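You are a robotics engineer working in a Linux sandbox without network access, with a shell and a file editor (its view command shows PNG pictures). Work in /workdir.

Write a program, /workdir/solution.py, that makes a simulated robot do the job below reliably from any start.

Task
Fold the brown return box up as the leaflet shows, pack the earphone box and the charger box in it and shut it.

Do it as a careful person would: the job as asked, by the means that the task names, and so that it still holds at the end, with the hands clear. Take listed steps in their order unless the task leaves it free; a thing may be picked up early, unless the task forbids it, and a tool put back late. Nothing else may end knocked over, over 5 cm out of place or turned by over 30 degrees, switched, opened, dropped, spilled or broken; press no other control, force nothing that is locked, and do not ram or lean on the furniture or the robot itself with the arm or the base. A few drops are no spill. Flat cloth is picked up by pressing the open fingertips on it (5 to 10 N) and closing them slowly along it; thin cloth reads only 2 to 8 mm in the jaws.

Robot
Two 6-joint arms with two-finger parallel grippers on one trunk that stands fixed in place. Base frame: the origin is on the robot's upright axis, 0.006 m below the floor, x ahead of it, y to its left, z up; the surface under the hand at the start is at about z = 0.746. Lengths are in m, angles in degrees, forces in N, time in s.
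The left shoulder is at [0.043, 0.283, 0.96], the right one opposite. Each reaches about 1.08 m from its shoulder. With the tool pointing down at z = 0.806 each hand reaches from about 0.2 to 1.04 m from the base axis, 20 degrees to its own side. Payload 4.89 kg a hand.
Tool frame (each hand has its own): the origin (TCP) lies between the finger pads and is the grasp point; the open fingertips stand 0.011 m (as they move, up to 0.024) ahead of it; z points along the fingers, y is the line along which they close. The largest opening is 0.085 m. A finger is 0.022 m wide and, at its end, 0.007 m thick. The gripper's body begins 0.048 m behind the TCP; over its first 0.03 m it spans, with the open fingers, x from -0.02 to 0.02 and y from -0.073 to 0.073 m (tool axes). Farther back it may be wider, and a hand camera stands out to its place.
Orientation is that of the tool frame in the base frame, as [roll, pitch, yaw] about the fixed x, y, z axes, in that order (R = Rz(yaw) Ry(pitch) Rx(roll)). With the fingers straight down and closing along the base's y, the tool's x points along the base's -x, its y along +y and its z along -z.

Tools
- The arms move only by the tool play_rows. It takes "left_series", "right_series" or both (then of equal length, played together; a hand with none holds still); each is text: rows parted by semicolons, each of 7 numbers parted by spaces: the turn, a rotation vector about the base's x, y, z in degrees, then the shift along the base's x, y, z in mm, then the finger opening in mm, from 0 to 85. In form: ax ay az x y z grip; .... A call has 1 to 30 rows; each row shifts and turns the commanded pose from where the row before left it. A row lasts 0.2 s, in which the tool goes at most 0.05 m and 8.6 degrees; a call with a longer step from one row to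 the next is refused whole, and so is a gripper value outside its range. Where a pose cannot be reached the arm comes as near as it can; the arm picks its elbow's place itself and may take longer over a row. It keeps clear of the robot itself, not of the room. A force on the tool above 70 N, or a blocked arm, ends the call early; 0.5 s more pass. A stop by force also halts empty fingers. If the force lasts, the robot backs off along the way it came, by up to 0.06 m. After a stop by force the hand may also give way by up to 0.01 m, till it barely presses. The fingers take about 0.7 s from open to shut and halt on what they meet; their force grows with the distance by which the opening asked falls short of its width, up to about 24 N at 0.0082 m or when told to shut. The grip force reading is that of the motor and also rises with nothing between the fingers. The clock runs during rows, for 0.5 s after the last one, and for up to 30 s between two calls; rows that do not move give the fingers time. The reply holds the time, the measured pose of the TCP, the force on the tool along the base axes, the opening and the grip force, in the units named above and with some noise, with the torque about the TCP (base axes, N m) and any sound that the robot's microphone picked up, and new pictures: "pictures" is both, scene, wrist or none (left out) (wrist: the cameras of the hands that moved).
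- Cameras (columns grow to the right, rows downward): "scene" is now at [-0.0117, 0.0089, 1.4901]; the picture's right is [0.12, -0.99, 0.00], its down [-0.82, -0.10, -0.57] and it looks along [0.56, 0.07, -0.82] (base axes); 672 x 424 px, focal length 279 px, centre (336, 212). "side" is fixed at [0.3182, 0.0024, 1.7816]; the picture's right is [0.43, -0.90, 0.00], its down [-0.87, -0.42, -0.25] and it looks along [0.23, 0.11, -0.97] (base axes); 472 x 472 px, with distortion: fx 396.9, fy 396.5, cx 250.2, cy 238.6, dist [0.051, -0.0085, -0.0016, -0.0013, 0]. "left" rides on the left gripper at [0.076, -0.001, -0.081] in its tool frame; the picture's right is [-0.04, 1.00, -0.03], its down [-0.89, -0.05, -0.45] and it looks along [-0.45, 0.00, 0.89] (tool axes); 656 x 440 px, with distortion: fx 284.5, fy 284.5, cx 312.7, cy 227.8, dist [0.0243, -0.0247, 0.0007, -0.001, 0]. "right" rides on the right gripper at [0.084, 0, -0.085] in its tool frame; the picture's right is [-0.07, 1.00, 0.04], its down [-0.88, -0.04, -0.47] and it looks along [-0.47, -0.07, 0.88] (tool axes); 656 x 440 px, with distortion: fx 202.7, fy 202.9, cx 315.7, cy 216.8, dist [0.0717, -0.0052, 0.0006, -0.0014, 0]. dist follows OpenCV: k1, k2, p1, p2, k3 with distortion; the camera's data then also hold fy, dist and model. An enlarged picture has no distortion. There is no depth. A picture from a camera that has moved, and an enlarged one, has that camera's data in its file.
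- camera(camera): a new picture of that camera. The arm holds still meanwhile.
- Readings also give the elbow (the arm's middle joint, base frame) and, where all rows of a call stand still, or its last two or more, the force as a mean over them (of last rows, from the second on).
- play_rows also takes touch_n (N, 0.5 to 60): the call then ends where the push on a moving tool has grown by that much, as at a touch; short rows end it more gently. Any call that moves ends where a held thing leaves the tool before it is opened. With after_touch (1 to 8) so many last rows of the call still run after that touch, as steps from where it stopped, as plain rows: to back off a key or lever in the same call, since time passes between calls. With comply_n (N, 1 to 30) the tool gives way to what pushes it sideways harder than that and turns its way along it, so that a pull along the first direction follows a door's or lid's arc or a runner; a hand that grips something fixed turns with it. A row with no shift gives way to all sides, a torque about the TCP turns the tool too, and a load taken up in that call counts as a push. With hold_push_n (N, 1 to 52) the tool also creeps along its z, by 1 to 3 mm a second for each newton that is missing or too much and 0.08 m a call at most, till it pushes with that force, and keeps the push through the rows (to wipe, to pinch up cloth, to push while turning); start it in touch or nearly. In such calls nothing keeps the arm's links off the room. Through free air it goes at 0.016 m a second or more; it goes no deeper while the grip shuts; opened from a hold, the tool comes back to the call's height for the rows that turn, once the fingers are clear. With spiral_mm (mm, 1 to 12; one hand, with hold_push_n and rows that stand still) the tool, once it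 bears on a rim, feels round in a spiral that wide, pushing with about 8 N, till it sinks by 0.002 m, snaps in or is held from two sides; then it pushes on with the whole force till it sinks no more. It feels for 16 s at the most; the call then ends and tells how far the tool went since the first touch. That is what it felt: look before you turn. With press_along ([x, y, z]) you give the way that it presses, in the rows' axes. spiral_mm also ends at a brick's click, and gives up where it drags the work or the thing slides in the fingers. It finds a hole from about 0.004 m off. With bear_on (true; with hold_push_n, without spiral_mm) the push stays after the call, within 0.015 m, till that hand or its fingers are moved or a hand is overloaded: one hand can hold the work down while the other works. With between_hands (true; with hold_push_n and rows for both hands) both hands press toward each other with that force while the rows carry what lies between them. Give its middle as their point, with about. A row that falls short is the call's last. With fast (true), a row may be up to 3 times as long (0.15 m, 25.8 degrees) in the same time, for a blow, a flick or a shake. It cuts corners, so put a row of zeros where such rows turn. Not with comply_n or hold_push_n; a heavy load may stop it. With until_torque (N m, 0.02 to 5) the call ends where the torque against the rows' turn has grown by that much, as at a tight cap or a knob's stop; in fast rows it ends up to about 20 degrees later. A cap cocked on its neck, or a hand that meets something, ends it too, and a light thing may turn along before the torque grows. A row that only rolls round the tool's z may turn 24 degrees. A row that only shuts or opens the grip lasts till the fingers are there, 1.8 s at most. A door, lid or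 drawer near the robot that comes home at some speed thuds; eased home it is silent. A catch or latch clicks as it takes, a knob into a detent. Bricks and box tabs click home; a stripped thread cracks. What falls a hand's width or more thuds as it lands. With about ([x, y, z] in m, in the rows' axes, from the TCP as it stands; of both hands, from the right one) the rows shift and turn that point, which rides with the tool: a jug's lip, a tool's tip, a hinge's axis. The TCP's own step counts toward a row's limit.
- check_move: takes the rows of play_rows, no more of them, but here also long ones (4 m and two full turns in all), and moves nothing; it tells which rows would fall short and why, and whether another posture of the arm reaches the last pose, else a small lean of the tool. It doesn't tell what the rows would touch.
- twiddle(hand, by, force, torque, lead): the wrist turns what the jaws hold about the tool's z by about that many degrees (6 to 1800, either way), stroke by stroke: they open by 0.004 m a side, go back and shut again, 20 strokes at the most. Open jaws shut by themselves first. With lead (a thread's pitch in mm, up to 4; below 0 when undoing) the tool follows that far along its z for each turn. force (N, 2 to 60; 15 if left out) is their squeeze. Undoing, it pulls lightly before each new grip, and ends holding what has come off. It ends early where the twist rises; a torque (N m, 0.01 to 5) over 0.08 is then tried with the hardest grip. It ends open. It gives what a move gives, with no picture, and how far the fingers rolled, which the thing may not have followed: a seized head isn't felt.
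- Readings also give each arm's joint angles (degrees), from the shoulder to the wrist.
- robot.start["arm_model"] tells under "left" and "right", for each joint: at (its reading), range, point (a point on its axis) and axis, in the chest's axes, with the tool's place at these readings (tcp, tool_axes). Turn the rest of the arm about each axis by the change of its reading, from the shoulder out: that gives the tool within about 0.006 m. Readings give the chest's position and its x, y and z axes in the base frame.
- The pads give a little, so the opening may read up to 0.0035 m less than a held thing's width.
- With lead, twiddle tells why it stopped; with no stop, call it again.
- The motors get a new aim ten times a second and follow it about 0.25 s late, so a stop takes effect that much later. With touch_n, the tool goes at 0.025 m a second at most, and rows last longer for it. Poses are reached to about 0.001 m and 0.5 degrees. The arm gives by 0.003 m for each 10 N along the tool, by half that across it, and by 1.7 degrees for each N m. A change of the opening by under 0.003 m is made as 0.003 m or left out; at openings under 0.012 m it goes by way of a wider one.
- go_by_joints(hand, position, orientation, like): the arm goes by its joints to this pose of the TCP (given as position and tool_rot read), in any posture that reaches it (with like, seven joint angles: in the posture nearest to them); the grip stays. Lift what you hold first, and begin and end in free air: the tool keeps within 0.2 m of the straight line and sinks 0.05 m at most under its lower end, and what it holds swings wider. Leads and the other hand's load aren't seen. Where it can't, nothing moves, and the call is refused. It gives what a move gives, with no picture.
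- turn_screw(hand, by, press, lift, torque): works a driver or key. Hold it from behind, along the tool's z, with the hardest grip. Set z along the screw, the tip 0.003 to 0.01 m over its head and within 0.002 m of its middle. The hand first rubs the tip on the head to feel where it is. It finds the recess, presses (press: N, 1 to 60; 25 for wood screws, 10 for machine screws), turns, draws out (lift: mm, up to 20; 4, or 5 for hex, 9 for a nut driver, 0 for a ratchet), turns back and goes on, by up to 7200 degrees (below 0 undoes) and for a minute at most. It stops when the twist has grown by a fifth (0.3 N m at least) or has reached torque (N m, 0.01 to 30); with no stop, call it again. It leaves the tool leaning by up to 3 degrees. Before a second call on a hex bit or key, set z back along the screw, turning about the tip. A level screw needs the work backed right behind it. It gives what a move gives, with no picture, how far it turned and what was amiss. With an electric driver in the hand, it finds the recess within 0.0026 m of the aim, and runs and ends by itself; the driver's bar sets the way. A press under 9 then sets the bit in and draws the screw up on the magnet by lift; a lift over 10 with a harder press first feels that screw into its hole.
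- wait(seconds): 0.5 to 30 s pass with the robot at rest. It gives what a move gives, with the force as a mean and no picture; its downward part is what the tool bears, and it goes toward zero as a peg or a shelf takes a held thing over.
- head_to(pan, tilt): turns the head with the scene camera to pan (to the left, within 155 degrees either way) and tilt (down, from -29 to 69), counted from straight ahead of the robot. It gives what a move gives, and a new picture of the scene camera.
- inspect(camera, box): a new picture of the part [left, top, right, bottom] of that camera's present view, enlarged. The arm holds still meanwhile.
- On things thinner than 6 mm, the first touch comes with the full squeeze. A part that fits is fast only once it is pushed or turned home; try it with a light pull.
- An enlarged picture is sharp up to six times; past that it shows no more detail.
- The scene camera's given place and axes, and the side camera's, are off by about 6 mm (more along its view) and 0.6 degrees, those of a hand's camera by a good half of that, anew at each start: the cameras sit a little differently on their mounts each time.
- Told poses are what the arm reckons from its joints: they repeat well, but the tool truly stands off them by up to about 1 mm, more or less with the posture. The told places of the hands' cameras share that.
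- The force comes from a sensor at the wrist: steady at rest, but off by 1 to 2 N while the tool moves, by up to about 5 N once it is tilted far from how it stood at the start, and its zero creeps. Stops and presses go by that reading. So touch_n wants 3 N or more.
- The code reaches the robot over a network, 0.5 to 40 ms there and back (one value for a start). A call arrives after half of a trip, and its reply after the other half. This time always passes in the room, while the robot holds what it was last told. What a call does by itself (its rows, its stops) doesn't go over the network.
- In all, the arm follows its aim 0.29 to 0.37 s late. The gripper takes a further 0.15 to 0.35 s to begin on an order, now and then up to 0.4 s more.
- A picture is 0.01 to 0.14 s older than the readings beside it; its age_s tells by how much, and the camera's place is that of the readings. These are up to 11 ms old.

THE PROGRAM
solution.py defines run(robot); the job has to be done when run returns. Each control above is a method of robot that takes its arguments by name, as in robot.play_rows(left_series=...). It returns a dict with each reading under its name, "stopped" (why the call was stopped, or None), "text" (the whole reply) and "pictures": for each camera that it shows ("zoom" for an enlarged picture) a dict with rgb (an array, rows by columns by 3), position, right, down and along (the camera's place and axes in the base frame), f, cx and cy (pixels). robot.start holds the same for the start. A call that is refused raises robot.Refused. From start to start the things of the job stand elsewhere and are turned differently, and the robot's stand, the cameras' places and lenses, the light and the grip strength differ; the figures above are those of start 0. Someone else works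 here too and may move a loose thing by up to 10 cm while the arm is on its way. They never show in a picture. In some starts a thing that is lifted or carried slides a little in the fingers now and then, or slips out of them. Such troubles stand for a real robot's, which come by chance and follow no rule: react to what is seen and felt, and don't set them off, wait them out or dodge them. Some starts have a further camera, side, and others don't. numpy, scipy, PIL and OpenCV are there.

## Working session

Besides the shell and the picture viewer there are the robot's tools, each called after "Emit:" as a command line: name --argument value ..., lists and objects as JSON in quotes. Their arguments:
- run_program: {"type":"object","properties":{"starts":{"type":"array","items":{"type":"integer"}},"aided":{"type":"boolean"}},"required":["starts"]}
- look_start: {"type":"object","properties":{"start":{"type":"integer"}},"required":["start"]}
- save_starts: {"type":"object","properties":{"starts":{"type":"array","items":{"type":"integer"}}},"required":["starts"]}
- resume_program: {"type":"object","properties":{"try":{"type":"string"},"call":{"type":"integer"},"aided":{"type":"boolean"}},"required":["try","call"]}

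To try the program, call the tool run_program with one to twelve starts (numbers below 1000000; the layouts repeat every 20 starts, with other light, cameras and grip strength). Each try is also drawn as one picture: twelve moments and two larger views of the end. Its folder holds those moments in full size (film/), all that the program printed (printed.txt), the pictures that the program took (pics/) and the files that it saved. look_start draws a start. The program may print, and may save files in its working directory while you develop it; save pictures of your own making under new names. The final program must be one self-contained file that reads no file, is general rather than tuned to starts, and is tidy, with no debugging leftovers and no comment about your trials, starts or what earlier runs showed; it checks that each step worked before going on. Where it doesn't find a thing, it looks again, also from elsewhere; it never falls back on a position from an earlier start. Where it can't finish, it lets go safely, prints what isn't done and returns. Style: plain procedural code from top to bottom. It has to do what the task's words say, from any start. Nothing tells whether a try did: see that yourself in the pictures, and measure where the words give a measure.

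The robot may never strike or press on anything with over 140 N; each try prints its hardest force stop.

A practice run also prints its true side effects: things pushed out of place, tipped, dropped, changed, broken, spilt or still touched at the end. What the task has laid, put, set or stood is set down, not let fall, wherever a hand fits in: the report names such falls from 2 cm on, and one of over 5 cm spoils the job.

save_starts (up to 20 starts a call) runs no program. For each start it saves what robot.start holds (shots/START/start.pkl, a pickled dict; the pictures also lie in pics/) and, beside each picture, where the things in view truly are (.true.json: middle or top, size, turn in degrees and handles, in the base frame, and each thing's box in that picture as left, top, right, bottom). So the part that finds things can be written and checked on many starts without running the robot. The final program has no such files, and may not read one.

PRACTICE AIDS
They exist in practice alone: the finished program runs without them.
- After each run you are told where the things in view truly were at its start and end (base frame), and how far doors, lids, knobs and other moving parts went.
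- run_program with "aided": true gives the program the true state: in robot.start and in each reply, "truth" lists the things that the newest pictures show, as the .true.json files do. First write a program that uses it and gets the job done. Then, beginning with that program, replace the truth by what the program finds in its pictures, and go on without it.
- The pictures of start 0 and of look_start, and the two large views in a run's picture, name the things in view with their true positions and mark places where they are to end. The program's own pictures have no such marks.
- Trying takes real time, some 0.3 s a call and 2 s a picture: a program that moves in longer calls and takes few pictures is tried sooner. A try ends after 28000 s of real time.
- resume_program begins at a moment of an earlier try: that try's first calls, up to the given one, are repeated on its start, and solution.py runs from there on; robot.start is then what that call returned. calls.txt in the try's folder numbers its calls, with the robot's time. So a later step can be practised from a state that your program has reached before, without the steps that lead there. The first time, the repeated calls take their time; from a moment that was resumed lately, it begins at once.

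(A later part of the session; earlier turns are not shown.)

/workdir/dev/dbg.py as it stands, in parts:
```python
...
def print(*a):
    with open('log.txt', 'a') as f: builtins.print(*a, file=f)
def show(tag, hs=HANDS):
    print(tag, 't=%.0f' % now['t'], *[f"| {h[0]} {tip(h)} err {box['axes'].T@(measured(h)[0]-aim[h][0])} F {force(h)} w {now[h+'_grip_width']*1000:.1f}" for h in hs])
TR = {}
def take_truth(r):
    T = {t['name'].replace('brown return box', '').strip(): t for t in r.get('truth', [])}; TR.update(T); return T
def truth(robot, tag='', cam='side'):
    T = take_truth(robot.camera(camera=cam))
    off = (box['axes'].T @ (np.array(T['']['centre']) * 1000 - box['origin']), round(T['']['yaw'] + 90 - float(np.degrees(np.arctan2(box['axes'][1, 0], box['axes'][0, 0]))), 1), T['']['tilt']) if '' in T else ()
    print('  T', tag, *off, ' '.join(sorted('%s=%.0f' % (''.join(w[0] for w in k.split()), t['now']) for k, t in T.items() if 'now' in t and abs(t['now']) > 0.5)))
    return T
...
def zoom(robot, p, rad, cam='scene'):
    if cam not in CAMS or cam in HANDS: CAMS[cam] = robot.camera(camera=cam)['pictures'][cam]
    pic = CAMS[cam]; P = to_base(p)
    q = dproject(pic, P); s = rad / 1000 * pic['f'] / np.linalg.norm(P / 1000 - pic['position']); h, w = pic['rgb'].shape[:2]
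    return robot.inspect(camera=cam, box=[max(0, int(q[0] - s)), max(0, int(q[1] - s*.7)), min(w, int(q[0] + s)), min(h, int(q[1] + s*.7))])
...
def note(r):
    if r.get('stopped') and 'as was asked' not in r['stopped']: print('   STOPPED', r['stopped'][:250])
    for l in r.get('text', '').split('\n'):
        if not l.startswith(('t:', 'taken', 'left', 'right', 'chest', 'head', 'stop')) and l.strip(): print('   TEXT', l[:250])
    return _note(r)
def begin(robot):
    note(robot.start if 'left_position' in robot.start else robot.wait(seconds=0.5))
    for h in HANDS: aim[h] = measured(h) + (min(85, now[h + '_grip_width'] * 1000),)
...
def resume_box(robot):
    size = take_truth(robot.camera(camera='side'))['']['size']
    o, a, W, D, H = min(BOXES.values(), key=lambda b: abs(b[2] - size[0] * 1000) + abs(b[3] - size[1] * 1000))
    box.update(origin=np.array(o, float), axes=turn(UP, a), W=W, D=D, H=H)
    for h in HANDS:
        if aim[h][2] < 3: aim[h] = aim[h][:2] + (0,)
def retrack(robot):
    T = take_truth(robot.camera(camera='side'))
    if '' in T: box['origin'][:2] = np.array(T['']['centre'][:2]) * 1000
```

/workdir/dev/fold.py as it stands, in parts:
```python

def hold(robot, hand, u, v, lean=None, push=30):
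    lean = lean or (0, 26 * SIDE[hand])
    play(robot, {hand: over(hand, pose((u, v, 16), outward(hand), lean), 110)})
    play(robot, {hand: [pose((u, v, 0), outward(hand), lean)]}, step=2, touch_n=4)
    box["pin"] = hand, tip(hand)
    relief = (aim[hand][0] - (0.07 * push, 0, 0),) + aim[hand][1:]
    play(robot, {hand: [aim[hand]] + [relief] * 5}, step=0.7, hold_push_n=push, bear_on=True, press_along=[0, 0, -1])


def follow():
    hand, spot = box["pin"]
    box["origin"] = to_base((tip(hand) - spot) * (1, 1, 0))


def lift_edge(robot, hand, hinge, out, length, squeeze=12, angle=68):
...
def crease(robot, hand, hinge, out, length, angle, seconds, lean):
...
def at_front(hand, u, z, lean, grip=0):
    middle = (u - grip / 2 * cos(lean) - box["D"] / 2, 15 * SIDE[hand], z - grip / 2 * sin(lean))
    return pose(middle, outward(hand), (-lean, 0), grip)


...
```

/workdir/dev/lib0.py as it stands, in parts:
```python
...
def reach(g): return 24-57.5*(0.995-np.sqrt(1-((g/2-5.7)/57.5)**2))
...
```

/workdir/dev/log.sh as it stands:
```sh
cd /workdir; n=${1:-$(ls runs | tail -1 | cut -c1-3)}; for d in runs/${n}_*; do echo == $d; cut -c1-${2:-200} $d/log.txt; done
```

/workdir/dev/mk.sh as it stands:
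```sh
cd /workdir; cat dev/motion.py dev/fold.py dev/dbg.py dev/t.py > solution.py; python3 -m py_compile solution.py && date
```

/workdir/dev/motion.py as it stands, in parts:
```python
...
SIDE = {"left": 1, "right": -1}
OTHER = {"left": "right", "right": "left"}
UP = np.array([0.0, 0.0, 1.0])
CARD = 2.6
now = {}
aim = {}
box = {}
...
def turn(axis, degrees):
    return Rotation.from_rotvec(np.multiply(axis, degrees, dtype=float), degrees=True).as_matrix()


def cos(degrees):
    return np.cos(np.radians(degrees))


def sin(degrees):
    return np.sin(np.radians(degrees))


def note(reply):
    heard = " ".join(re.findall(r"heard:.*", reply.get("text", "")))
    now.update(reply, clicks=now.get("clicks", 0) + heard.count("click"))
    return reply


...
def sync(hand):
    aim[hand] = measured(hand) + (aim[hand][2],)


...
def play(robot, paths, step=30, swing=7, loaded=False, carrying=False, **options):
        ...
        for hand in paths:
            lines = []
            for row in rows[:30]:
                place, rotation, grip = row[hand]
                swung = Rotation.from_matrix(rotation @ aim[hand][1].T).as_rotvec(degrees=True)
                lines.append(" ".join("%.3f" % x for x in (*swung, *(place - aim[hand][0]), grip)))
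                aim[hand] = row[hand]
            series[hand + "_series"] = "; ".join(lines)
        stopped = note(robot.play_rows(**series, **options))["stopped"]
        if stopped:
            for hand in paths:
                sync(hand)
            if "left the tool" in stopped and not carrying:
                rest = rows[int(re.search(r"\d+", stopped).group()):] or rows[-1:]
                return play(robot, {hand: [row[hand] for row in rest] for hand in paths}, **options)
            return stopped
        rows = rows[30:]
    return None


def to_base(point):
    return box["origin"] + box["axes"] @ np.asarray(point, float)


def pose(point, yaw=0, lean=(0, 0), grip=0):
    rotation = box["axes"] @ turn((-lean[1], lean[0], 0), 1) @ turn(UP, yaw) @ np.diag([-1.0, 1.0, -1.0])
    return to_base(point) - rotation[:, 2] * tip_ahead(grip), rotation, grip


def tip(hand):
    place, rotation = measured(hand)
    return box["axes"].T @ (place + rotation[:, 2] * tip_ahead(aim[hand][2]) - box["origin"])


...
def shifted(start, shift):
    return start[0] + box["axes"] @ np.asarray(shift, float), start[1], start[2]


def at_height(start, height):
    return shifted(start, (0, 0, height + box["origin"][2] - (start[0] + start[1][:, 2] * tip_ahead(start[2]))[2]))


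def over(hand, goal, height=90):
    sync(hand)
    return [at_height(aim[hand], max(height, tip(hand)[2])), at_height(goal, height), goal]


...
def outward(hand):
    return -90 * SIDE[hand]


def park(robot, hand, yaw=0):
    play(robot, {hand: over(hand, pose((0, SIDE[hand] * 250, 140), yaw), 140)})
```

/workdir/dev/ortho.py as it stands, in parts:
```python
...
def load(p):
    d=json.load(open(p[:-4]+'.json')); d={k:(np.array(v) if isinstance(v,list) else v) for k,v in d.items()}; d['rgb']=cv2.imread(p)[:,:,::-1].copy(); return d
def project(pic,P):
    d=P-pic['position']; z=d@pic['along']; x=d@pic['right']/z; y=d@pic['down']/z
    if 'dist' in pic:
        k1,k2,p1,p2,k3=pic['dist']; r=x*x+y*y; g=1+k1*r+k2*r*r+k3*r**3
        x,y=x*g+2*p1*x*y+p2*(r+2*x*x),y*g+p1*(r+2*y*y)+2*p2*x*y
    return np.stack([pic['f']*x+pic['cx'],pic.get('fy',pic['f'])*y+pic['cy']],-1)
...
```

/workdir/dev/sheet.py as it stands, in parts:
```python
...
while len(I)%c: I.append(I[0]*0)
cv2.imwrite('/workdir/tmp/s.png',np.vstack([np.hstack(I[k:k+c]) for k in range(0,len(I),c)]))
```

Emit:
resume_program --try "runs/029_start8" --call 83 --aided true

```text
start 8: the program ran to its end; ended at 196 s after 2 calls; force stops 0; side effects: return box is still touched; return box right back ear is still touched; picture: runs/030_start8/film.png
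truly, at the start (base frame, m): brown return box middle [0.469, 0.06, 0.737], turned -125.0 degrees; earphone box middle [0.514, 0.327, 0.745], turned -156.0 degrees; brown return box inside top [0.471, 0.059, 0.739], turned -125.0 degrees; charger box middle [0.463, -0.217, 0.744], turned 28.0 degrees; brown return box right lid wing middle [0.585, -0.149, 0.737], turned to 0.0 degrees (shut 90.0, open 0.0); brown return box right back ear middle [0.489, -0.096, 0.737], turned to 0.0 degrees (shut 90.0, open 0.0); brown return box left front ear middle [0.449, 0.217, 0.737], turned to -0.0 degrees (shut 90.0, open 0.0); brown return box lid middle [0.643, -0.059, 0.737], turned to 0.0 degrees (shut 90.0, open 0.0); brown return box left side middle [0.536, 0.157, 0.737], turned to -0.0 degrees (shut 90.0, open 0.0); brown return box back wall middle [0.558, -0.001, 0.737], turned to -0.0 degrees (shut 90.0, open 0.0); brown return box right side middle [0.402, -0.037, 0.737], turned to -0.0 degrees (shut 90.0, open 0.0); brown return box lid flap middle [0.724, -0.115, 0.737], turned to 0.0 degrees (shut 90.0, open 0.0); brown return box front wall middle [0.38, 0.122, 0.737], turned to -0.0 degrees (shut 90.0, open 0.0); brown return box wall top middle [0.353, 0.14, 0.737], turned to -0.0 degrees (shut 90.0, open 0.0); brown return box inner wall middle [0.327, 0.158, 0.737], turned to 0.0 degrees (shut 90.0, open 0.0); brown return box left back ear middle [0.622, 0.098, 0.737], turned to 0.0 degrees (shut 90.0, open 0.0)
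truly, at the end (base frame, m): brown return box middle [0.467, 0.058, 0.737], turned -125.0 degrees; earphone box middle [0.514, 0.327, 0.745], turned -156.0 degrees; brown return box inside top [0.469, 0.057, 0.739], turned -125.0 degrees; charger box middle [0.463, -0.217, 0.744], turned 28.0 degrees; brown return box back wall middle [0.555, -0.004, 0.737], turned to 0.0 degrees (shut 90.0, open 0.0); brown return box right back ear middle [0.501, -0.04, 0.767], turned to 73.5 degrees (shut 90.0, open 0.0); brown return box left back ear middle [0.564, 0.063, 0.767], turned to 88.8 degrees (shut 90.0, open 0.0); brown return box inner wall middle [0.326, 0.157, 0.737], turned to 0.0 degrees (shut 90.0, open 0.0); brown return box right side middle [0.416, -0.015, 0.766], turned to 88.9 degrees (shut 90.0, open 0.0); brown return box wall top middle [0.352, 0.138, 0.737], turned to -0.0 degrees (shut 90.0, open 0.0); brown return box left side middle [0.518, 0.131, 0.766], turned to 88.2 degrees (shut 90.0, open 0.0); brown return box front wall middle [0.378, 0.12, 0.737], turned to 0.0 degrees (shut 90.0, open 0.0); brown return box lid middle [0.64, -0.063, 0.737], turned to -0.0 degrees (shut 90.0, open 0.0); brown return box left front ear middle [0.437, 0.151, 0.767], turned to 85.7 degrees (shut 90.0, open 0.0); brown return box right front ear middle [0.371, 0.053, 0.767], turned to 88.9 degrees (shut 90.0, open 0.0); brown return box right lid wing middle [0.582, -0.152, 0.737], turned to 0.0 degrees (shut 90.0, open 0.0)
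truly, parts that move: brown return box right lid wing turns from 90 (shut) to 0 (open) degrees: 0 at the start, 0 to 0 on the way, 0 at the end; brown return box right back ear turns from 90 (shut) to 0 (open) degrees: 0 at the start, -77.1 to 157.1 on the way, 73.5 at the end; brown return box left front ear turns from 90 (shut) to 0 (open) degrees: -0 at the start, -76.3 to 156.5 on the way, 85.7 at the end; brown return box lid turns from 90 (shut) to 0 (open) degrees: 0 at the start, 0 to 0 on the way, -0 at the end; brown return box left side turns from 90 (shut) to 0 (open) degrees: -0 at the start, -0 to 160.6 on the way, 88.2 at the end; brown return box back wall turns from 90 (shut) to 0 (open) degrees: -0 at the start, -0 to -0 on the way, 0 at the end; brown return box right side turns from 90 (shut) to 0 (open) degrees: -0 at the start, -0 to 160.9 on the way, 88.9 at the end; brown return box lid flap turns from 90 (shut) to 0 (open) degrees: 0 at the start, 0 to 0 on the way, 0 at the end
```

```bash
cd /workdir && sh dev/log.sh "" 400
```

```text
== runs/030_start8
t: 195.4
left_position: [0.3048, 0.1838, 0.8274]
left_tool_rot: [161.8, 0.1, 55.5]
left_force: [0.7, 1.5, -0.6]
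left_torque: [-0.22, 0.08, -0.07]
left_grip_width: 0.0
left_grip_force: 24.2
left_joint angles: [16.4, -3.8, 0.0, 159.2, 172.7, 84.3, -107.3]
left_elbow: [0.0309, 0.4211, 1.3839]
left hand out of reach, approached as far as the arm can: row 4 (row 4: the arm would meet the robot's body; short by 0.012 m and 6.0 degrees)
right_position: [0.5166, 0.0146, 0.7645]
right_tool_rot: [-179.6, 26.0, -124.5]
right_force: [0.6, -0.4, 29.2]
right_still pressing with: 30
right_torque: [-0.34, 0.11, 0.12]
right_grip_width: 0.0
right_grip_force: 19.6
right_joint angles: [26.6, 37.0, 0.0, 118.6, 178.9, 78.2, -26.3]
right_elbow: [0.2849, -0.2989, 1.2991]
left joints allow a turn about the tool's z of: [60.0, -280.0]
chest position: [-0.0004, 0.0001, 0.9599]
chest axes: [[1.0, 0.0001, 0.0005], [-0.0001, 1.0, 0.0], [-0.0005, 0.0, 1.0]]
head pan, tilt: [6.3, 57.5]
t: 196.3
left_position: [0.3053, 0.1836, 0.8266]
left_tool_rot: [161.8, 0.1, 55.5]
left_force: [0.7, 1.2, -0.3]
left_torque: [-0.15, 0.07, -0.05]
left_grip_width: 0.0
left_grip_force: 24.4
left_joint angles: [16.3, -3.4, 0.0, 159.2, 173.1, 84.3, -107.3]
left_elbow: [0.0341, 0.4202, 1.384]
left hand out of reach, approached as far as the arm can: row 1 (row 1: the arm would meet the robot's body; short by 0.009 m and 2.0 degrees)
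right_position: [0.5166, 0.0146, 0.7645]
right_tool_rot: [-179.6, 26.0, -124.5]
right_force: [0.8, -0.3, 29.2]
right_still pressing with: 30
right_torque: [-0.34, 0.15, 0.12]
right_grip_width: 0.0
right_grip_force: 20.4
right_joint angles: [26.6, 37.0, 0.0, 118.6, 178.9, 78.2, -26.3]
right_elbow: [0.2849, -0.2989, 1.2991]
left joints allow a turn about the tool's z of: [60.0, -280.0]
chest position: [-0.0004, 0.0001, 0.9599]
chest axes: [[1.0, 0.0, 0.0005], [0.0, 1.0, 0.0], [-0.0005, 0.0, 1.0]]
head pan, tilt: [6.3, 57.5]
```

```bash
cd /workdir && cat > dev/tops.py <<'E'
import sys; sys.path.insert(0,'dev')
from ortho import *
I=[]
for s in range(20):
    pic=load(f'shots/{s}/pics/000_scene.png')
    T={t['name']:t for t in json.load(open(f'shots/{s}/pics/000_scene.true.json'))['things']}
    z=T['brown return box']['centre'][2]
    Y,X=np.meshgrid(np.arange(600,-600,-3.2),np.arange(1050,200,-3.2))
    q=project(pic,np.stack([X/1000,Y/1000,X*0+z],-1)).astype(np.float32)
    im=cv2.remap(pic['rgb'],q[...,0],q[...,1],cv2.INTER_CUBIC)[:,:,::-1].copy()
    for x in range(300,1001,100):
        for y in range(-500,501,100): cv2.circle(im,(int((600-y)/3.2),int((1050-x)/3.2)),2 if (x==500 or y==0) else 1,(0,0,255),-1)
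    cv2.putText(im,str(s),(3,14),0,.5,(0,255,255)); I.append(im)
cv2.imwrite('tmp/s.png',np.vstack([np.hstack(I[k:k+4]) for k in range(0,20,4)]))
E
ls shots/0/pics; python3 dev/tops.py
```

```text
000_left.json
000_left.png
000_left.true.json
000_right.json
000_right.png
000_right.true.json
000_scene.json
000_scene.png
000_scene.true.json
000_side.json
000_side.png
000_side.true.json
```

View /workdir/tmp/s.png

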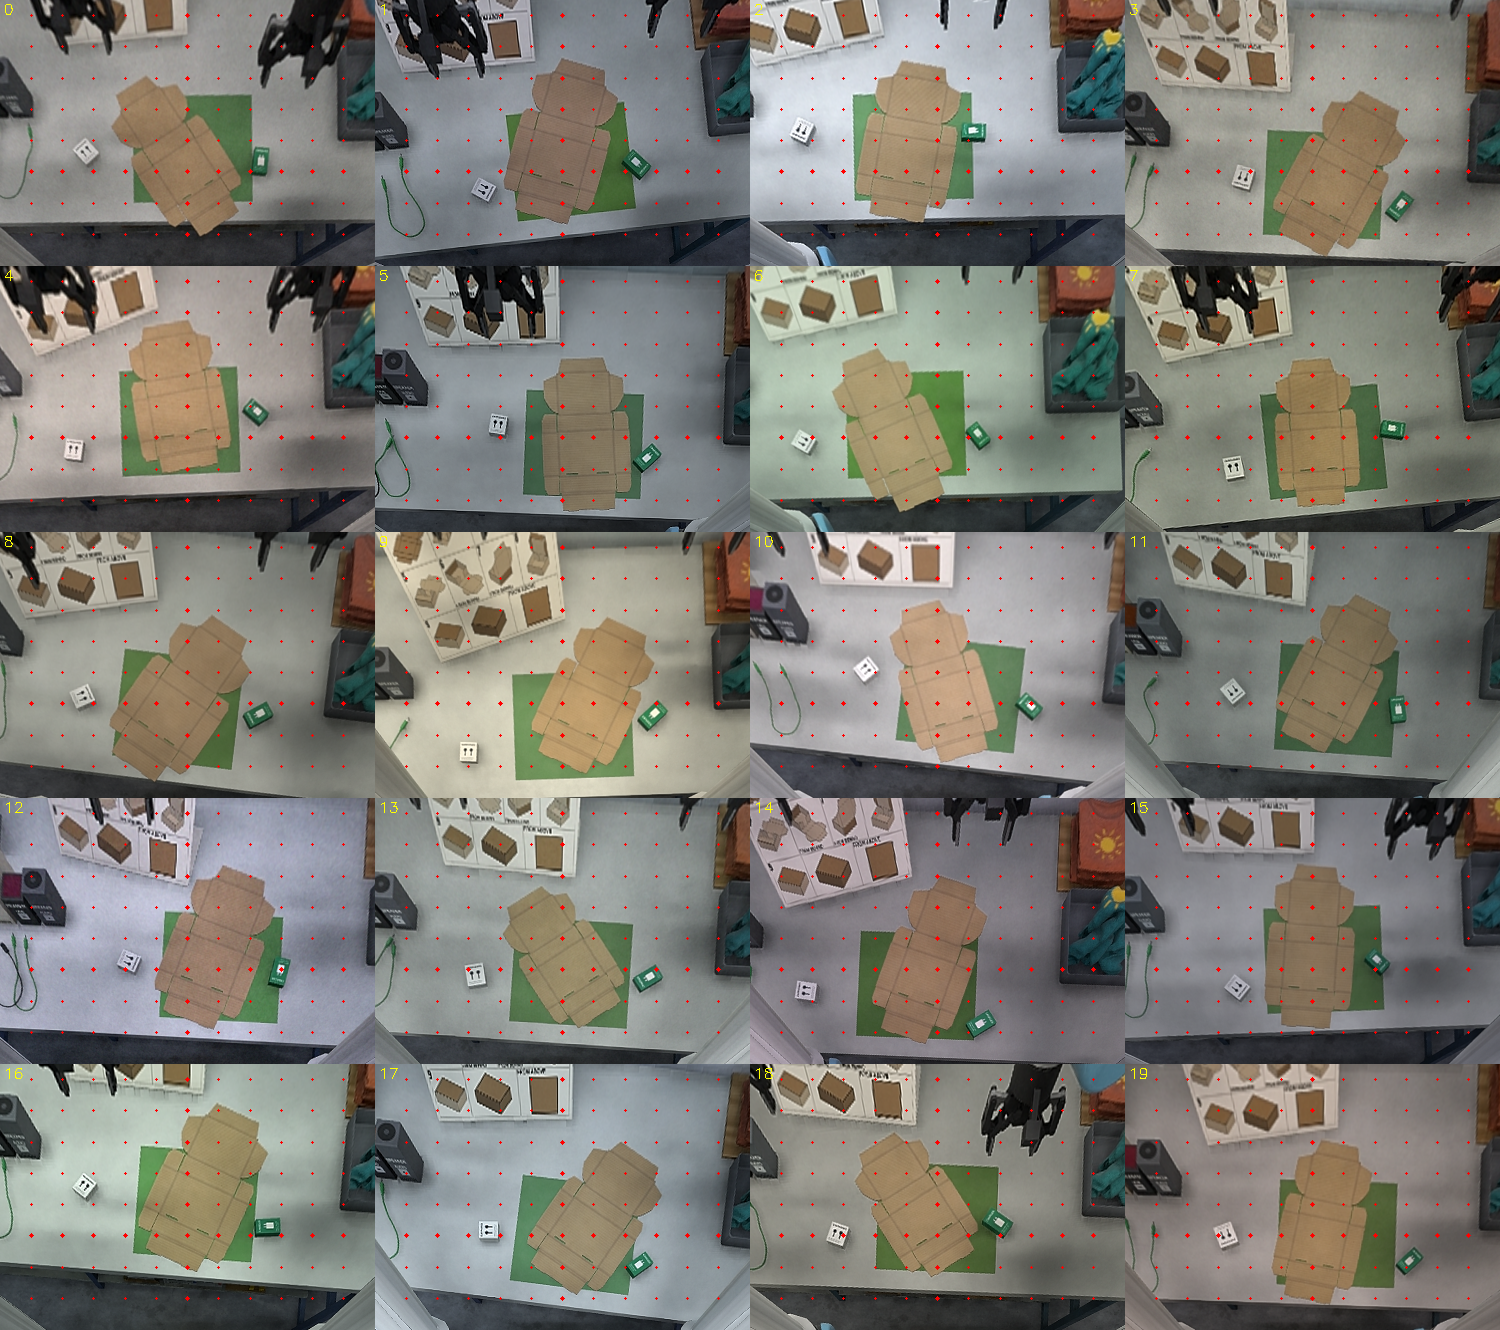

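```bash
cd /workdir
python3 - <<'E'
s=open('dev/motion.py').read()
old=s[s.index('        stopped = note(robot.play_rows'):s.index('        rows = rows[30:]')]
new='''        reply = note(robot.play_rows(**series, **options))
        short = re.search(r"out of reach.*?row (\\d+)", reply["text"])
        let_go = re.search(r"row (\\d+).*left the tool", reply["stopped"] or "")
        if short or reply["stopped"]:
            for hand in paths:
                sync(hand)
            if reply["stopped"] and (carrying or not let_go):
                return reply["stopped"]
            rest = rows[int((short or let_go).group(1)):]
            if short and not rest:
                return "out of reach"
            return play(robot, {hand: [row[hand] for row in rest or rows[-1:]] for hand in paths}, carrying=carrying, **options)
'''
s=s.replace(old,new)
open('dev/motion.py','w').write(s)
s=open('dev/dbg.py').read()
s=s.replace("        if not l.startswith(","        if 'out of reach' in l or not l.startswith(")
open('dev/dbg.py','w').write(s)
E
cat > dev/lid.py <<'E'


def move_tray(robot, hand, front, yaw):
    jaws = lambda grip: at_front(hand, 3.2 + grip / 2, box["H"] - 28, 0, grip)
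    play(robot, {hand: over(hand, jaws(45), 80) + [jaws(0)] * 6})
    path = []
    for axes in (box["axes"], turn(UP, yaw)):
        box.update(axes=axes, origin=np.append(front, box["origin"][2]) + axes[:, 0] * box["D"] / 2)
        path.append(jaws(0))
    play(robot, {hand: path}, step=10, swing=2, loaded=True)
    play(robot, {hand: [jaws(40)] * 5 + [at_height(jaws(40), 90)]})
    truth(robot, 'moved')


def on_tray(reach, height, tilt):
    return np.array([box["D"] / 2 - reach * cos(tilt) + height * sin(tilt), 0, CARD / 2 + reach * sin(tilt) + height * cos(tilt)])


def fold_back(robot, hand):
    def place(tilt, gap):
        lean = np.interp(tilt, (30, 90), (25, 5))
        return pose(on_tray(box["D"] + CARD / 2 + gap, 14, tilt) - (6 * cos(lean), 0, 6 * sin(lean)), outward(hand), (-lean, 0))
    play(robot, {hand: over(hand, place(0, 12)) + [place(0, 4)]})
    play(robot, {hand: [place(0, -3)] * 3}, step=2); show('squeeze', [hand])
    for a in (0, 30, 60):
        play(robot, {hand: [place(tilt, -3) for tilt in range(a, a + 31, 3)]}, step=12, loaded=True); show('tilt', [hand]); truth(robot)
    play(robot, {hand: [place(tilt, -3) for tilt in range(90, 44, -3)] + [place(45, 25)]}, step=12, loaded=True)
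    follow(); truth(robot, 'back done')


def fold_wing(robot, hand):
    s = SIDE[hand]
    hinge = (box["D"] / 2 + box["H"] + 0.6 * box["L"], s * (box["W"] / 2 - 4.4))
    lift_edge(robot, hand, hinge, (0, s), box["wing"])
    follow(); truth(robot, 'lifted')
    crease(robot, hand, hinge, (0, s), box["wing"], 180, 1, (0, 20 * s))
    follow(); truth(robot, 'wing done')


def fold_flap(robot, hand):
    hinge = (box["D"] / 2 + box["H"] + box["L"], 40 * SIDE[hand])
    lift_edge(robot, hand, hinge, (1, 0), box["flap"])
    follow(); truth(robot, 'lifted')
    crease(robot, hand, hinge, (1, 0), box["flap"], 108, 0.4, (0, 0))
    follow(); truth(robot, 'flap done')


def lower_tray(robot, hand):
    D, H = box["D"], box["H"]
    other, s = OTHER[hand], SIDE[hand]
    place = lambda tilt: pose(on_tray(D - 3.2, H + CARD / 2, tilt) + (6 * min(1, tilt / 30), 30 * s, 3), outward(hand), (0, 15 * s))
    play(robot, {hand: over(hand, place(62), 190)})
    play(robot, {hand: [place(tilt) for tilt in range(60, -1, -4)] + [place(0)] * 2}, step=12); show('down'); truth(robot)
    follow()
    box["pin"] = hand, tip(hand)
    play(robot, {hand: [aim[hand]] * 5}, hold_push_n=20, bear_on=True, press_along=[0, 0, -1])
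    sync(other)
    hinge, (place0, rotation, grip) = to_base((D / 2, 0, CARD / 2)), aim[other]
    swings = [turn(box["axes"][:, 1], -a) for a in range(0, 57, 4)]
    play(robot, {other: [(hinge + swing @ (place0 - hinge), swing @ rotation, grip) for swing in swings]}, step=12)
    show('let up'); truth(robot)
E
cat > dev/t.py <<'E'
def run(robot):
    begin(robot); resume_box(robot); retrack(robot)
    W, D, H = box['W'], box['D'], box['H']
    box.update(L=D - 10, wing=H - 7, flap=2000 * np.linalg.norm(np.subtract(TR['lid flap']['pivot'], TR['lid flap']['centre'])) if 'lid flap' in TR else .85 * H); print(box['flap'])
    move_tray(robot, 'right', np.array([365., 20]), 0)
    hold(robot, 'left', D / 2 + H + 75, 25)
    fold_back(robot, 'right')
    park(robot, 'right', 0, 190)
    fold_wing(robot, 'right'); fold_flap(robot, 'right')
    park(robot, 'left', 0, 190)
    hold(robot, 'right', D / 2 + H + 75, -25); truth(robot, 'switched')
    fold_wing(robot, 'left')
    lower_tray(robot, 'left')
    park(robot, 'right', 90, 200); park(robot, 'left', -90); truth(robot, 'end'); zoom(robot, (60, 0, 40), 200)
E
sed -i 's/def park(robot, hand, yaw=0):/def park(robot, hand, yaw=0, height=140):/; s/SIDE\[hand\] \* 250, 140), yaw), 140)/SIDE[hand] * 250, height), yaw), height)/' dev/motion.py
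sed -i 's#dev/fold.py dev/dbg.py#dev/fold.py dev/lid.py dev/dbg.py#' dev/mk.sh; sh dev/mk.sh
```

```text
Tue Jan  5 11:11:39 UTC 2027
```

Emit:
resume_program --try "runs/026_start4" --call 149 --aided true

```text
start 4: the program ran to its end; ended at 432 s after 81 calls; force stops 0; side effects: none; picture: runs/031_start4/film.png
truly, at the start (base frame, m): brown return box middle [0.575, 0.032, 0.748], turned -81.0 degrees; earphone box middle [0.455, 0.371, 0.755], turned -97.0 degrees; brown return box inside top [0.576, 0.032, 0.749], turned -81.0 degrees; charger box middle [0.57, -0.204, 0.756], turned -42.0 degrees; brown return box right side middle [0.594, -0.087, 0.748], turned to 0.0 degrees (shut 90.0, open 0.0); brown return box right front ear middle [0.497, -0.103, 0.748], turned to -0.0 degrees (shut 90.0, open 0.0); brown return box right back ear middle [0.688, -0.071, 0.748], turned to 0.0 degrees (shut 90.0, open 0.0); brown return box left side middle [0.555, 0.15, 0.748], turned to 0.0 degrees (shut 90.0, open 0.0); brown return box left front ear middle [0.457, 0.134, 0.748], turned to -0.0 degrees (shut 90.0, open 0.0); brown return box left back ear middle [0.649, 0.166, 0.748], turned to 0.0 degrees (shut 90.0, open 0.0); brown return box front wall middle [0.48, 0.016, 0.748], turned to -0.0 degrees (shut 90.0, open 0.0); brown return box wall top middle [0.452, 0.011, 0.748], turned to -0.0 degrees (shut 90.0, open 0.0); brown return box inner wall middle [0.424, 0.007, 0.748], turned to -0.0 degrees (shut 90.0, open 0.0); brown return box right lid wing middle [0.779, -0.045, 0.748], turned to 0.0 degrees (shut 90.0, open 0.0); brown return box back wall middle [0.669, 0.047, 0.748], turned to -0.0 degrees (shut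 90.0, open 0.0); brown return box left lid wing middle [0.743, 0.171, 0.748], turned to 0.0 degrees (shut 90.0, open 0.0)
truly, at the end (base frame, m): brown return box middle [0.436, 0.02, 0.748], turned -90.0 degrees; earphone box middle [0.455, 0.371, 0.755], turned -97.0 degrees; brown return box inside top [0.437, 0.02, 0.749], turned -90.0 degrees; charger box middle [0.57, -0.204, 0.756], turned -42.0 degrees; brown return box left side middle [0.436, 0.115, 0.773], turned to 89.1 degrees (shut 90.0, open 0.0); brown return box left back ear middle [0.505, 0.087, 0.773], turned to 86.9 degrees (shut 90.0, open 0.0); brown return box left front ear middle [0.369, 0.084, 0.774], turned to 89.6 degrees (shut 90.0, open 0.0); brown return box right side middle [0.435, -0.076, 0.773], turned to 89.0 degrees (shut 90.0, open 0.0); brown return box right back ear middle [0.505, -0.048, 0.774], turned to 84.1 degrees (shut 90.0, open 0.0); brown return box left lid wing middle [0.623, 0.108, 0.777], turned to 95.1 degrees (shut 90.0, open 0.0); brown return box wall top middle [0.368, 0.02, 0.799], turned to 82.7 degrees (shut 90.0, open 0.0); brown return box inner wall middle [0.372, 0.02, 0.774], turned to 96.4 degrees (shut 90.0, open 0.0); brown return box front wall middle [0.365, 0.02, 0.773], turned to 89.5 degrees (shut 90.0, open 0.0); brown return box back wall middle [0.531, 0.02, 0.75], turned to 5.2 degrees (shut 90.0, open 0.0); brown return box right lid wing middle [0.623, -0.07, 0.777], turned to 95.1 degrees (shut 90.0, open 0.0); brown return box lid middle [0.621, 0.019, 0.758], turned to -0.3 degrees (shut 90.0, open 0.0)
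truly, parts that move: brown return box right side turns from 90 (shut) to 0 (open) degrees: 0 at the start, 0 to 90.5 on the way, 89 at the end; brown return box right front ear turns from 90 (shut) to 0 (open) degrees: -0 at the start, -0 to -0 on the way, -0 at the end; brown return box right back ear turns from 90 (shut) to 0 (open) degrees: 0 at the start, 0 to 89.6 on the way, 84.1 at the end; brown return box left side turns from 90 (shut) to 0 (open) degrees: 0 at the start, 0 to 90.5 on the way, 89.1 at the end; brown return box left front ear turns from 90 (shut) to 0 (open) degrees: -0 at the start, -0 to 90.1 on the way, 89.6 at the end; brown return box left back ear turns from 90 (shut) to 0 (open) degrees: 0 at the start, 0 to 89.6 on the way, 86.9 at the end; brown return box front wall turns from 90 (shut) to 0 (open) degrees: -0 at the start, -0 to 90.6 on the way, 89.5 at the end; brown return box wall top turns from 90 (shut) to 0 (open) degrees: -0 at the start, -0 to 86.1 on the way, 82.7 at the end
```

```bash
cd /workdir && sh dev/log.sh "" 200 | sed -E 's/ (fw|iw|lfe|rfe|wt)=[-0-9]+//g'
```

```text
== runs/031_start4
43.01
  T moved [0.5 0.  1.4] 0.0 0 lbe=88 ls=89 rbe=85 rs=89
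squeeze t=292 | r [-78.6  -0.   13.3] err [-4.2 -0.1  0.6] F [-11.6  -2.    1.9] w 0.0
tilt t=294 | r [-50.9  -0.1  82.2] err [-2.3 -0.1  1.7] F [-6.8 -3.5  3.1] w 0.0
  T  [ 8.5  0.  38.4] 0.0 29 bw=25 l=4 lbe=87 ls=89 rs=89
tilt t=297 | r [  6.9   0.5 129.2] err [-0.4  0.4  1.8] F [-2.7 -1.7  5. ] w 0.0
  T  [35.5  0.  62.4] 0.0 60 bw=60 lbe=87 ls=89 rbe=87 rs=89
tilt t=300 | r [ 78.4   0.3 143.8] err [-0.2  0.3  3.7] F [-0.6 -1.6  7.9] w 0.0
  T  [70.5  0.  71.4] 0.0 90 bw=90 lbe=90 ls=89 rbe=90 rs=89
  T back done [12.4 -0.1 41.4] 0.0 34 bw=34 lbe=87 ls=89 rs=89
squeeze -5.8 floor -0.9 t=321 | r [ 199.8 -138.    -0.3] err [ 0.1 -3.4  0.6] F [ -1.3 -12.    2.7] w 0.0
arc t=326 | r [ 199.8 -113.6   37.6] err [ 0.1 -2.6  3.5] F [-3.  -8.9  9.4] w 0.0
  T lifted [12.4 -0.1 41.4] 0.0 34 bw=34 lbe=87 ls=89 rbe=84 rlw=31 rs=89
crease t=335 | r [200.2 -58.7   7.6] err [0.4 0.3 3. ] F [ 0.9 -1.3  5. ] w 0.0
  T  [12.4 -0.1 40.4] 0.0 34 bw=34 lbe=87 ls=89 rbe=84 rlw=172 rs=89
  T wing done [12.3 -0.1 40.4] 0.0 34 bw=34 lbe=87 ls=89 rbe=84 rlw=95 rs=89
squeeze -7.2 floor -0.9 t=351 | r [297.8 -39.9   0.3] err [3.6 0.1 1.2] F [12.7  0.   0. ] w 0.0
arc t=356 | r [275.5 -39.9  36.7] err [3.8 0.2 4.4] F [ 8.5 -1.7  7.6] w 0.0
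  T lifted [12.3 -0.1 40.4] 0.0 34 bw=34 lbe=87 lf=29 ls=89 rbe=84 rlw=95 rs=89
crease t=366 | r [249.8 -39.9  32.3] err [ 0.4  0.1 -0.7] F [ 3.1  0.9 -0.6] w 0.0
  T  [12.3 -0.1 40.4] 0.0 34 bw=34 lbe=87 lf=110 ls=89 rbe=84 rlw=95 rs=89
  T flap done [12.3 -0.1 40.4] 0.0 34 bw=34 lbe=87 lf=58 ls=89 rbe=84 rlw=95 rs=89
  T switched [12.3 -0.1 40.4] 0.0 34 bw=34 lbe=87 lf=58 ls=89 rbe=84 rlw=95 rs=89
squeeze -7.5 floor -1.0 t=393 | l [200.1 136.4  -0.5] err [0.4 3.4 0.5] F [ 1.  11.1  2.3] w 0.0
arc t=398 | l [200.  113.1  36.5] err [0.3 2.7 4. ] F [-2.   8.9  9.7] w 0.0
  T lifted [12.1 -0.1 40.4] 0.0 34 bw=34 lbe=87 lf=58 llw=30 ls=89 rbe=84 rlw=95 rs=89
crease t=408 | l [200.7  59.3   6.8] err [0.9 0.3 2.2] F [0.3 1.6 5.4] w 0.0
  T  [12.1 -0.1 40.4] 0.0 34 bw=34 lbe=87 lf=58 llw=172 ls=89 rbe=84 rlw=95 rs=89
  T wing done [12.1 -0.1 40.4] 0.0 34 bw=34 lbe=87 lf=58 llw=95 ls=89 rbe=84 rlw=95 rs=89
down t=420 | l [-67.3  30.1  56.8] err [0.2 0.2 0.6] F [ 0.7  0.  -0.2] w 0.0 | r [195.3 -24.9   6.8] err [ 2.2 -0.2 -0.7] F [-2.6 -0.4 30.1] w 0.0
  T  [ 0.1 -0.1  1.4] 0.0 0 lbe=87 lf=58 llw=95 ls=89 rbe=84 rlw=95
let up t=425 | l [-66.3  30.2  55.3] err [ 0.9  0.3 -0.9] F [-1.3  1.1 20.8] w 0.0 | r [134.  -24.8  94.6] err [ -1.7   0.1 -13.1] F [ 2.  -1.8  0.2] w 0.0
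  T  [-0.  -0.1  1.4] 0.0 0 bw=5 lbe=87 llw=95 ls=89 rbe=84 rlw=95 rs=89
  T end [-0.  -0.1  1.4] 0.0 0 bw=5 lbe=87 llw=95 ls=89 rbe=84 rlw=95 rs=89
```

```bash
cd /workdir
cat >> dev/lid.py <<'E'


def on_flap(back, lid, flap, depth):
    angles = np.cumsum([back, lid, flap])
    lengths = np.array([box["H"], box["L"], depth])
    return np.array([box["D"] / 2 + lengths @ cos(angles), 0, CARD / 2 + lengths @ sin(angles)])


def behind_flap(hand, back, lid, flap, lean, depth=22, gap=0):
    facing = back + lid + flap
    off = CARD / 2 + gap + np.interp(facing - lean, (60, 90, 135, 180, 225, 270), (20, 13, 4.5, 0.5, 4.5, 13))
    point = on_flap(back, lid, flap, depth) + (off * sin(facing), 10 * SIDE[hand], -off * cos(facing))
    return pose(point, outward(hand), (-lean, 0))


def shut_lid(robot, hand):
    D, H, L = box["D"], box["H"], box["L"]
    other = OTHER[hand]
    s = SIDE[other]
    at = lambda *a, **k: behind_flap(hand, *a, **k)
    hold(robot, other, 4 - D / 2, s * 45, (-15, 30 * s), 20, H + 4)
    play(robot, {hand: over(hand, at(0, 0, 60, 0, gap=12), 130)})
    for a in (0, 30, 60):
        play(robot, {hand: [at(back, 0, 60, 0) for back in range(a, a + 31, 5)]}, step=15); show('back', [hand]); truth(robot)
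    play(robot, {hand: [at(92, lid, 62, 0) for lid in range(0, 46, 5)]}, step=15); show('lid', [hand]); truth(robot)
    follow()
    stop = lambda u, v, z: pose((u, v * s, z), outward(other), (0, 26 * s))
    sync(other)
    play(robot, {other: [shifted(aim[other], (0, 10 * s, 25)), stop(-D / 2, 150, H + 25), stop(D / 2 + 50, 150, H + 25), stop(D / 2 + 50, -10, H - 22), stop(D / 2 + 20, -10, H - 22)]})
    show('behind'); truth(robot)
    play(robot, {hand: [at(92, 45 + 20 * k, 62, 15 * k) for k in np.linspace(0, 1, 6)], other: [stop(D / 2 + 15, -10, H - 22)]}, step=8); show('hook'); truth(robot)
    zoom(robot, (0, 0, 60), 130)
    for flap, lean in ((80, 25), (95, 32), (108, 35)):
        play(robot, {hand: [at(90, 66, flap, lean)] * 3, other: [aim[other]]}, step=4, loaded=True); show('flap'); truth(robot)
    for lid in (70, 73, 76):
        play(robot, {hand: [at(90, lid, 108, 35)] * 3, other: [aim[other]]}, step=4, loaded=True); show('in'); truth(robot)
    zoom(robot, (0, 0, 60), 130)
E
python3 - <<'E'
s=open('dev/fold.py').read()
s=s.replace('lean=None, push=30):','lean=None, push=30, level=0):').replace('pose((u, v, 16), outward(hand), lean), 110)','pose((u, v, level + 16), outward(hand), lean), 110)').replace('[pose((u, v, 0), outward(hand), lean)]','[pose((u, v, level - 2), outward(hand), lean)]')
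open('dev/fold.py','w').write(s)
E
cat > dev/pack.py <<'E'


def pack(robot, hand, item, v, yaw, across):
    spot = box["axes"].T @ (item["centre"] - box["origin"])
    heading = item["yaw"] - np.degrees(np.arctan2(box["axes"][1, 0], box["axes"][0, 0])) + 90 * (across == 0)
    middle = outward(hand) / 2
    heading = (heading - middle + 90) % 180 - 90 + middle
    width = item["size"][across]
    take = lambda z, grip: pose((spot[0], spot[1], z), heading, grip=grip)
    put = lambda z, grip: pose((2, v, z), yaw, grip=grip)
    play(robot, {hand: over(hand, take(8, min(85, width + 24)), 90)})
    play(robot, {hand: [take(8, width + 4)] * 3 + [take(8, width - 2)] * 4}); show('grip %.1f' % now[hand + '_grip_force'], [hand])
    play(robot, {hand: over(hand, put(20, width - 2), box["H"] + 20)}, carrying=True); show('carry', [hand])
    play(robot, {hand: [put(6, width - 2)]}, step=2, touch_n=3); show('down', [hand])
    level = tip(hand)[2]
    play(robot, {hand: [put(level + 1, width + 6)] * 5 + [put(box["H"] + 30, width + 6)]}, step=15)
    truth(robot, 'packed')
E
cat > dev/t.py <<'E'
def item(name):
    t = TR[name]; return dict(centre=np.array(t['centre']) * 1000, yaw=t['yaw'], size=np.array(t['size']) * 1000)
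def run(robot):
    begin(robot); resume_box(robot); box['axes'] = np.eye(3); retrack(robot); take_truth(robot.camera(camera='scene'))
    W, D, H = box['W'], box['D'], box['H']
    box.update(L=D - 10, wing=H - 7, flap=43)
    TR.setdefault('earphone box', dict(centre=[.455,.371,.755], yaw=-97, size=[.053,.061,.018])); TR.setdefault('charger box', dict(centre=[.57,-.204,.756], yaw=-42, size=[.043,.072,.019]))
    e, c = item('earphone box'), item('charger box')
    ve = W / 2 - 18 - e['size'][0] / 2
    pack(robot, 'left', e, ve, -90, 1); park(robot, 'left', -90)
    pack(robot, 'right', c, ve - e['size'][0] / 2 - 20 - c['size'][0] / 2, 0, 0); park(robot, 'right', 90)
    zoom(robot, (60, 0, 40), 200)
    shut_lid(robot, 'right')
E
sed -i 's#dev/lid.py dev/dbg.py#dev/lid.py dev/pack.py dev/dbg.py#' dev/mk.sh; sh dev/mk.sh; tail -1 runs/031_start4/calls.txt
```

```text
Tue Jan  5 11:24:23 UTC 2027
230 431.7 s inspect
```

Emit:
resume_program --try "runs/031_start4" --call 227 --aided true

```text
start 4: the program ran to its end; ended at 505 s after 49 calls; force stops 0; side effects: none; picture: runs/032_start4/film.png
truly, at the start (base frame, m): brown return box middle [0.575, 0.032, 0.748], turned -81.0 degrees; earphone box middle [0.455, 0.371, 0.755], turned -97.0 degrees; brown return box inside top [0.576, 0.032, 0.749], turned -81.0 degrees; charger box middle [0.57, -0.204, 0.756], turned -42.0 degrees; brown return box right side middle [0.594, -0.087, 0.748], turned to 0.0 degrees (shut 90.0, open 0.0); brown return box right front ear middle [0.497, -0.103, 0.748], turned to -0.0 degrees (shut 90.0, open 0.0); brown return box right back ear middle [0.688, -0.071, 0.748], turned to 0.0 degrees (shut 90.0, open 0.0); brown return box left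 side middle [0.555, 0.15, 0.748], turned to 0.0 degrees (shut 90.0, open 0.0); brown return box left front ear middle [0.457, 0.134, 0.748], turned to -0.0 degrees (shut 90.0, open 0.0); brown return box left back ear middle [0.649, 0.166, 0.748], turned to 0.0 degrees (shut 90.0, open 0.0); brown return box front wall middle [0.48, 0.016, 0.748], turned to -0.0 degrees (shut 90.0, open 0.0); brown return box wall top middle [0.452, 0.011, 0.748], turned to -0.0 degrees (shut 90.0, open 0.0); brown return box inner wall middle [0.424, 0.007, 0.748], turned to -0.0 degrees (shut 90.0, open 0.0); brown return box right lid wing middle [0.779, -0.045, 0.748], turned to 0.0 degrees (shut 90.0, open 0.0); brown return box back wall middle [0.669, 0.047, 0.748], turned to -0.0 degrees (shut 90.0, open 0.0); brown return box left lid wing middle [0.743, 0.171, 0.748], turned to 0.0 degrees (shut 90.0, open 0.0)
truly, at the end (base frame, m): brown return box middle [0.436, 0.02, 0.748], turned -90.0 degrees; earphone box middle [0.438, 0.07, 0.758], turned -90.0 degrees; brown return box inside top [0.437, 0.02, 0.749], turned -90.0 degrees; charger box middle [0.438, 0.003, 0.759], turned -90.0 degrees; brown return box wall top middle [0.368, 0.02, 0.799], turned to 82.7 degrees (shut 90.0, open 0.0); brown return box back wall middle [0.531, 0.02, 0.753], turned to 10.5 degrees (shut 90.0, open 0.0); brown return box front wall middle [0.365, 0.02, 0.773], turned to 89.5 degrees (shut 90.0, open 0.0); brown return box inner wall middle [0.372, 0.02, 0.774], turned to 96.4 degrees (shut 90.0, open 0.0); brown return box left back ear middle [0.504, 0.087, 0.773], turned to 87.0 degrees (shut 90.0, open 0.0); brown return box right back ear middle [0.505, -0.048, 0.774],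 turned to 84.8 degrees (shut 90.0, open 0.0); brown return box right front ear middle [0.368, -0.044, 0.774], turned to 89.7 degrees (shut 90.0, open 0.0); brown return box left front ear middle [0.369, 0.084, 0.774], turned to 89.6 degrees (shut 90.0, open 0.0); brown return box lid middle [0.62, 0.019, 0.768], turned to -0.9 degrees (shut 90.0, open 0.0); brown return box right side middle [0.435, -0.076, 0.773], turned to 88.9 degrees (shut 90.0, open 0.0); brown return box left side middle [0.436, 0.115, 0.773], turned to 89.1 degrees (shut 90.0, open 0.0); brown return box left lid wing middle [0.62, 0.108, 0.787], turned to 95.1 degrees (shut 90.0, open 0.0)
truly, parts that move: brown return box right side turns from 90 (shut) to 0 (open) degrees: 0 at the start, 0 to 89.1 on the way, 88.9 at the end; brown return box right front ear turns from 90 (shut) to 0 (open) degrees: -0 at the start, -0 to 89.7 on the way, 89.7 at the end; brown return box right back ear turns from 90 (shut) to 0 (open) degrees: 0 at the start, 0 to 89.6 on the way, 84.8 at the end; brown return box left side turns from 90 (shut) to 0 (open) degrees: 0 at the start, 0 to 89.1 on the way, 89.1 at the end; brown return box left front ear turns from 90 (shut) to 0 (open) degrees: -0 at the start, -0 to 90.1 on the way, 89.6 at the end; brown return box left back ear turns from 90 (shut) to 0 (open) degrees: 0 at the start, 0 to 89.6 on the way, 87 at the end; brown return box front wall turns from 90 (shut) to 0 (open) degrees: -0 at the start, -0 to 90.5 on the way, 89.5 at the end; brown return box wall top turns from 90 (shut) to 0 (open) degrees: -0 at the start, -0 to 85 on the way, 82.7 at the end
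```

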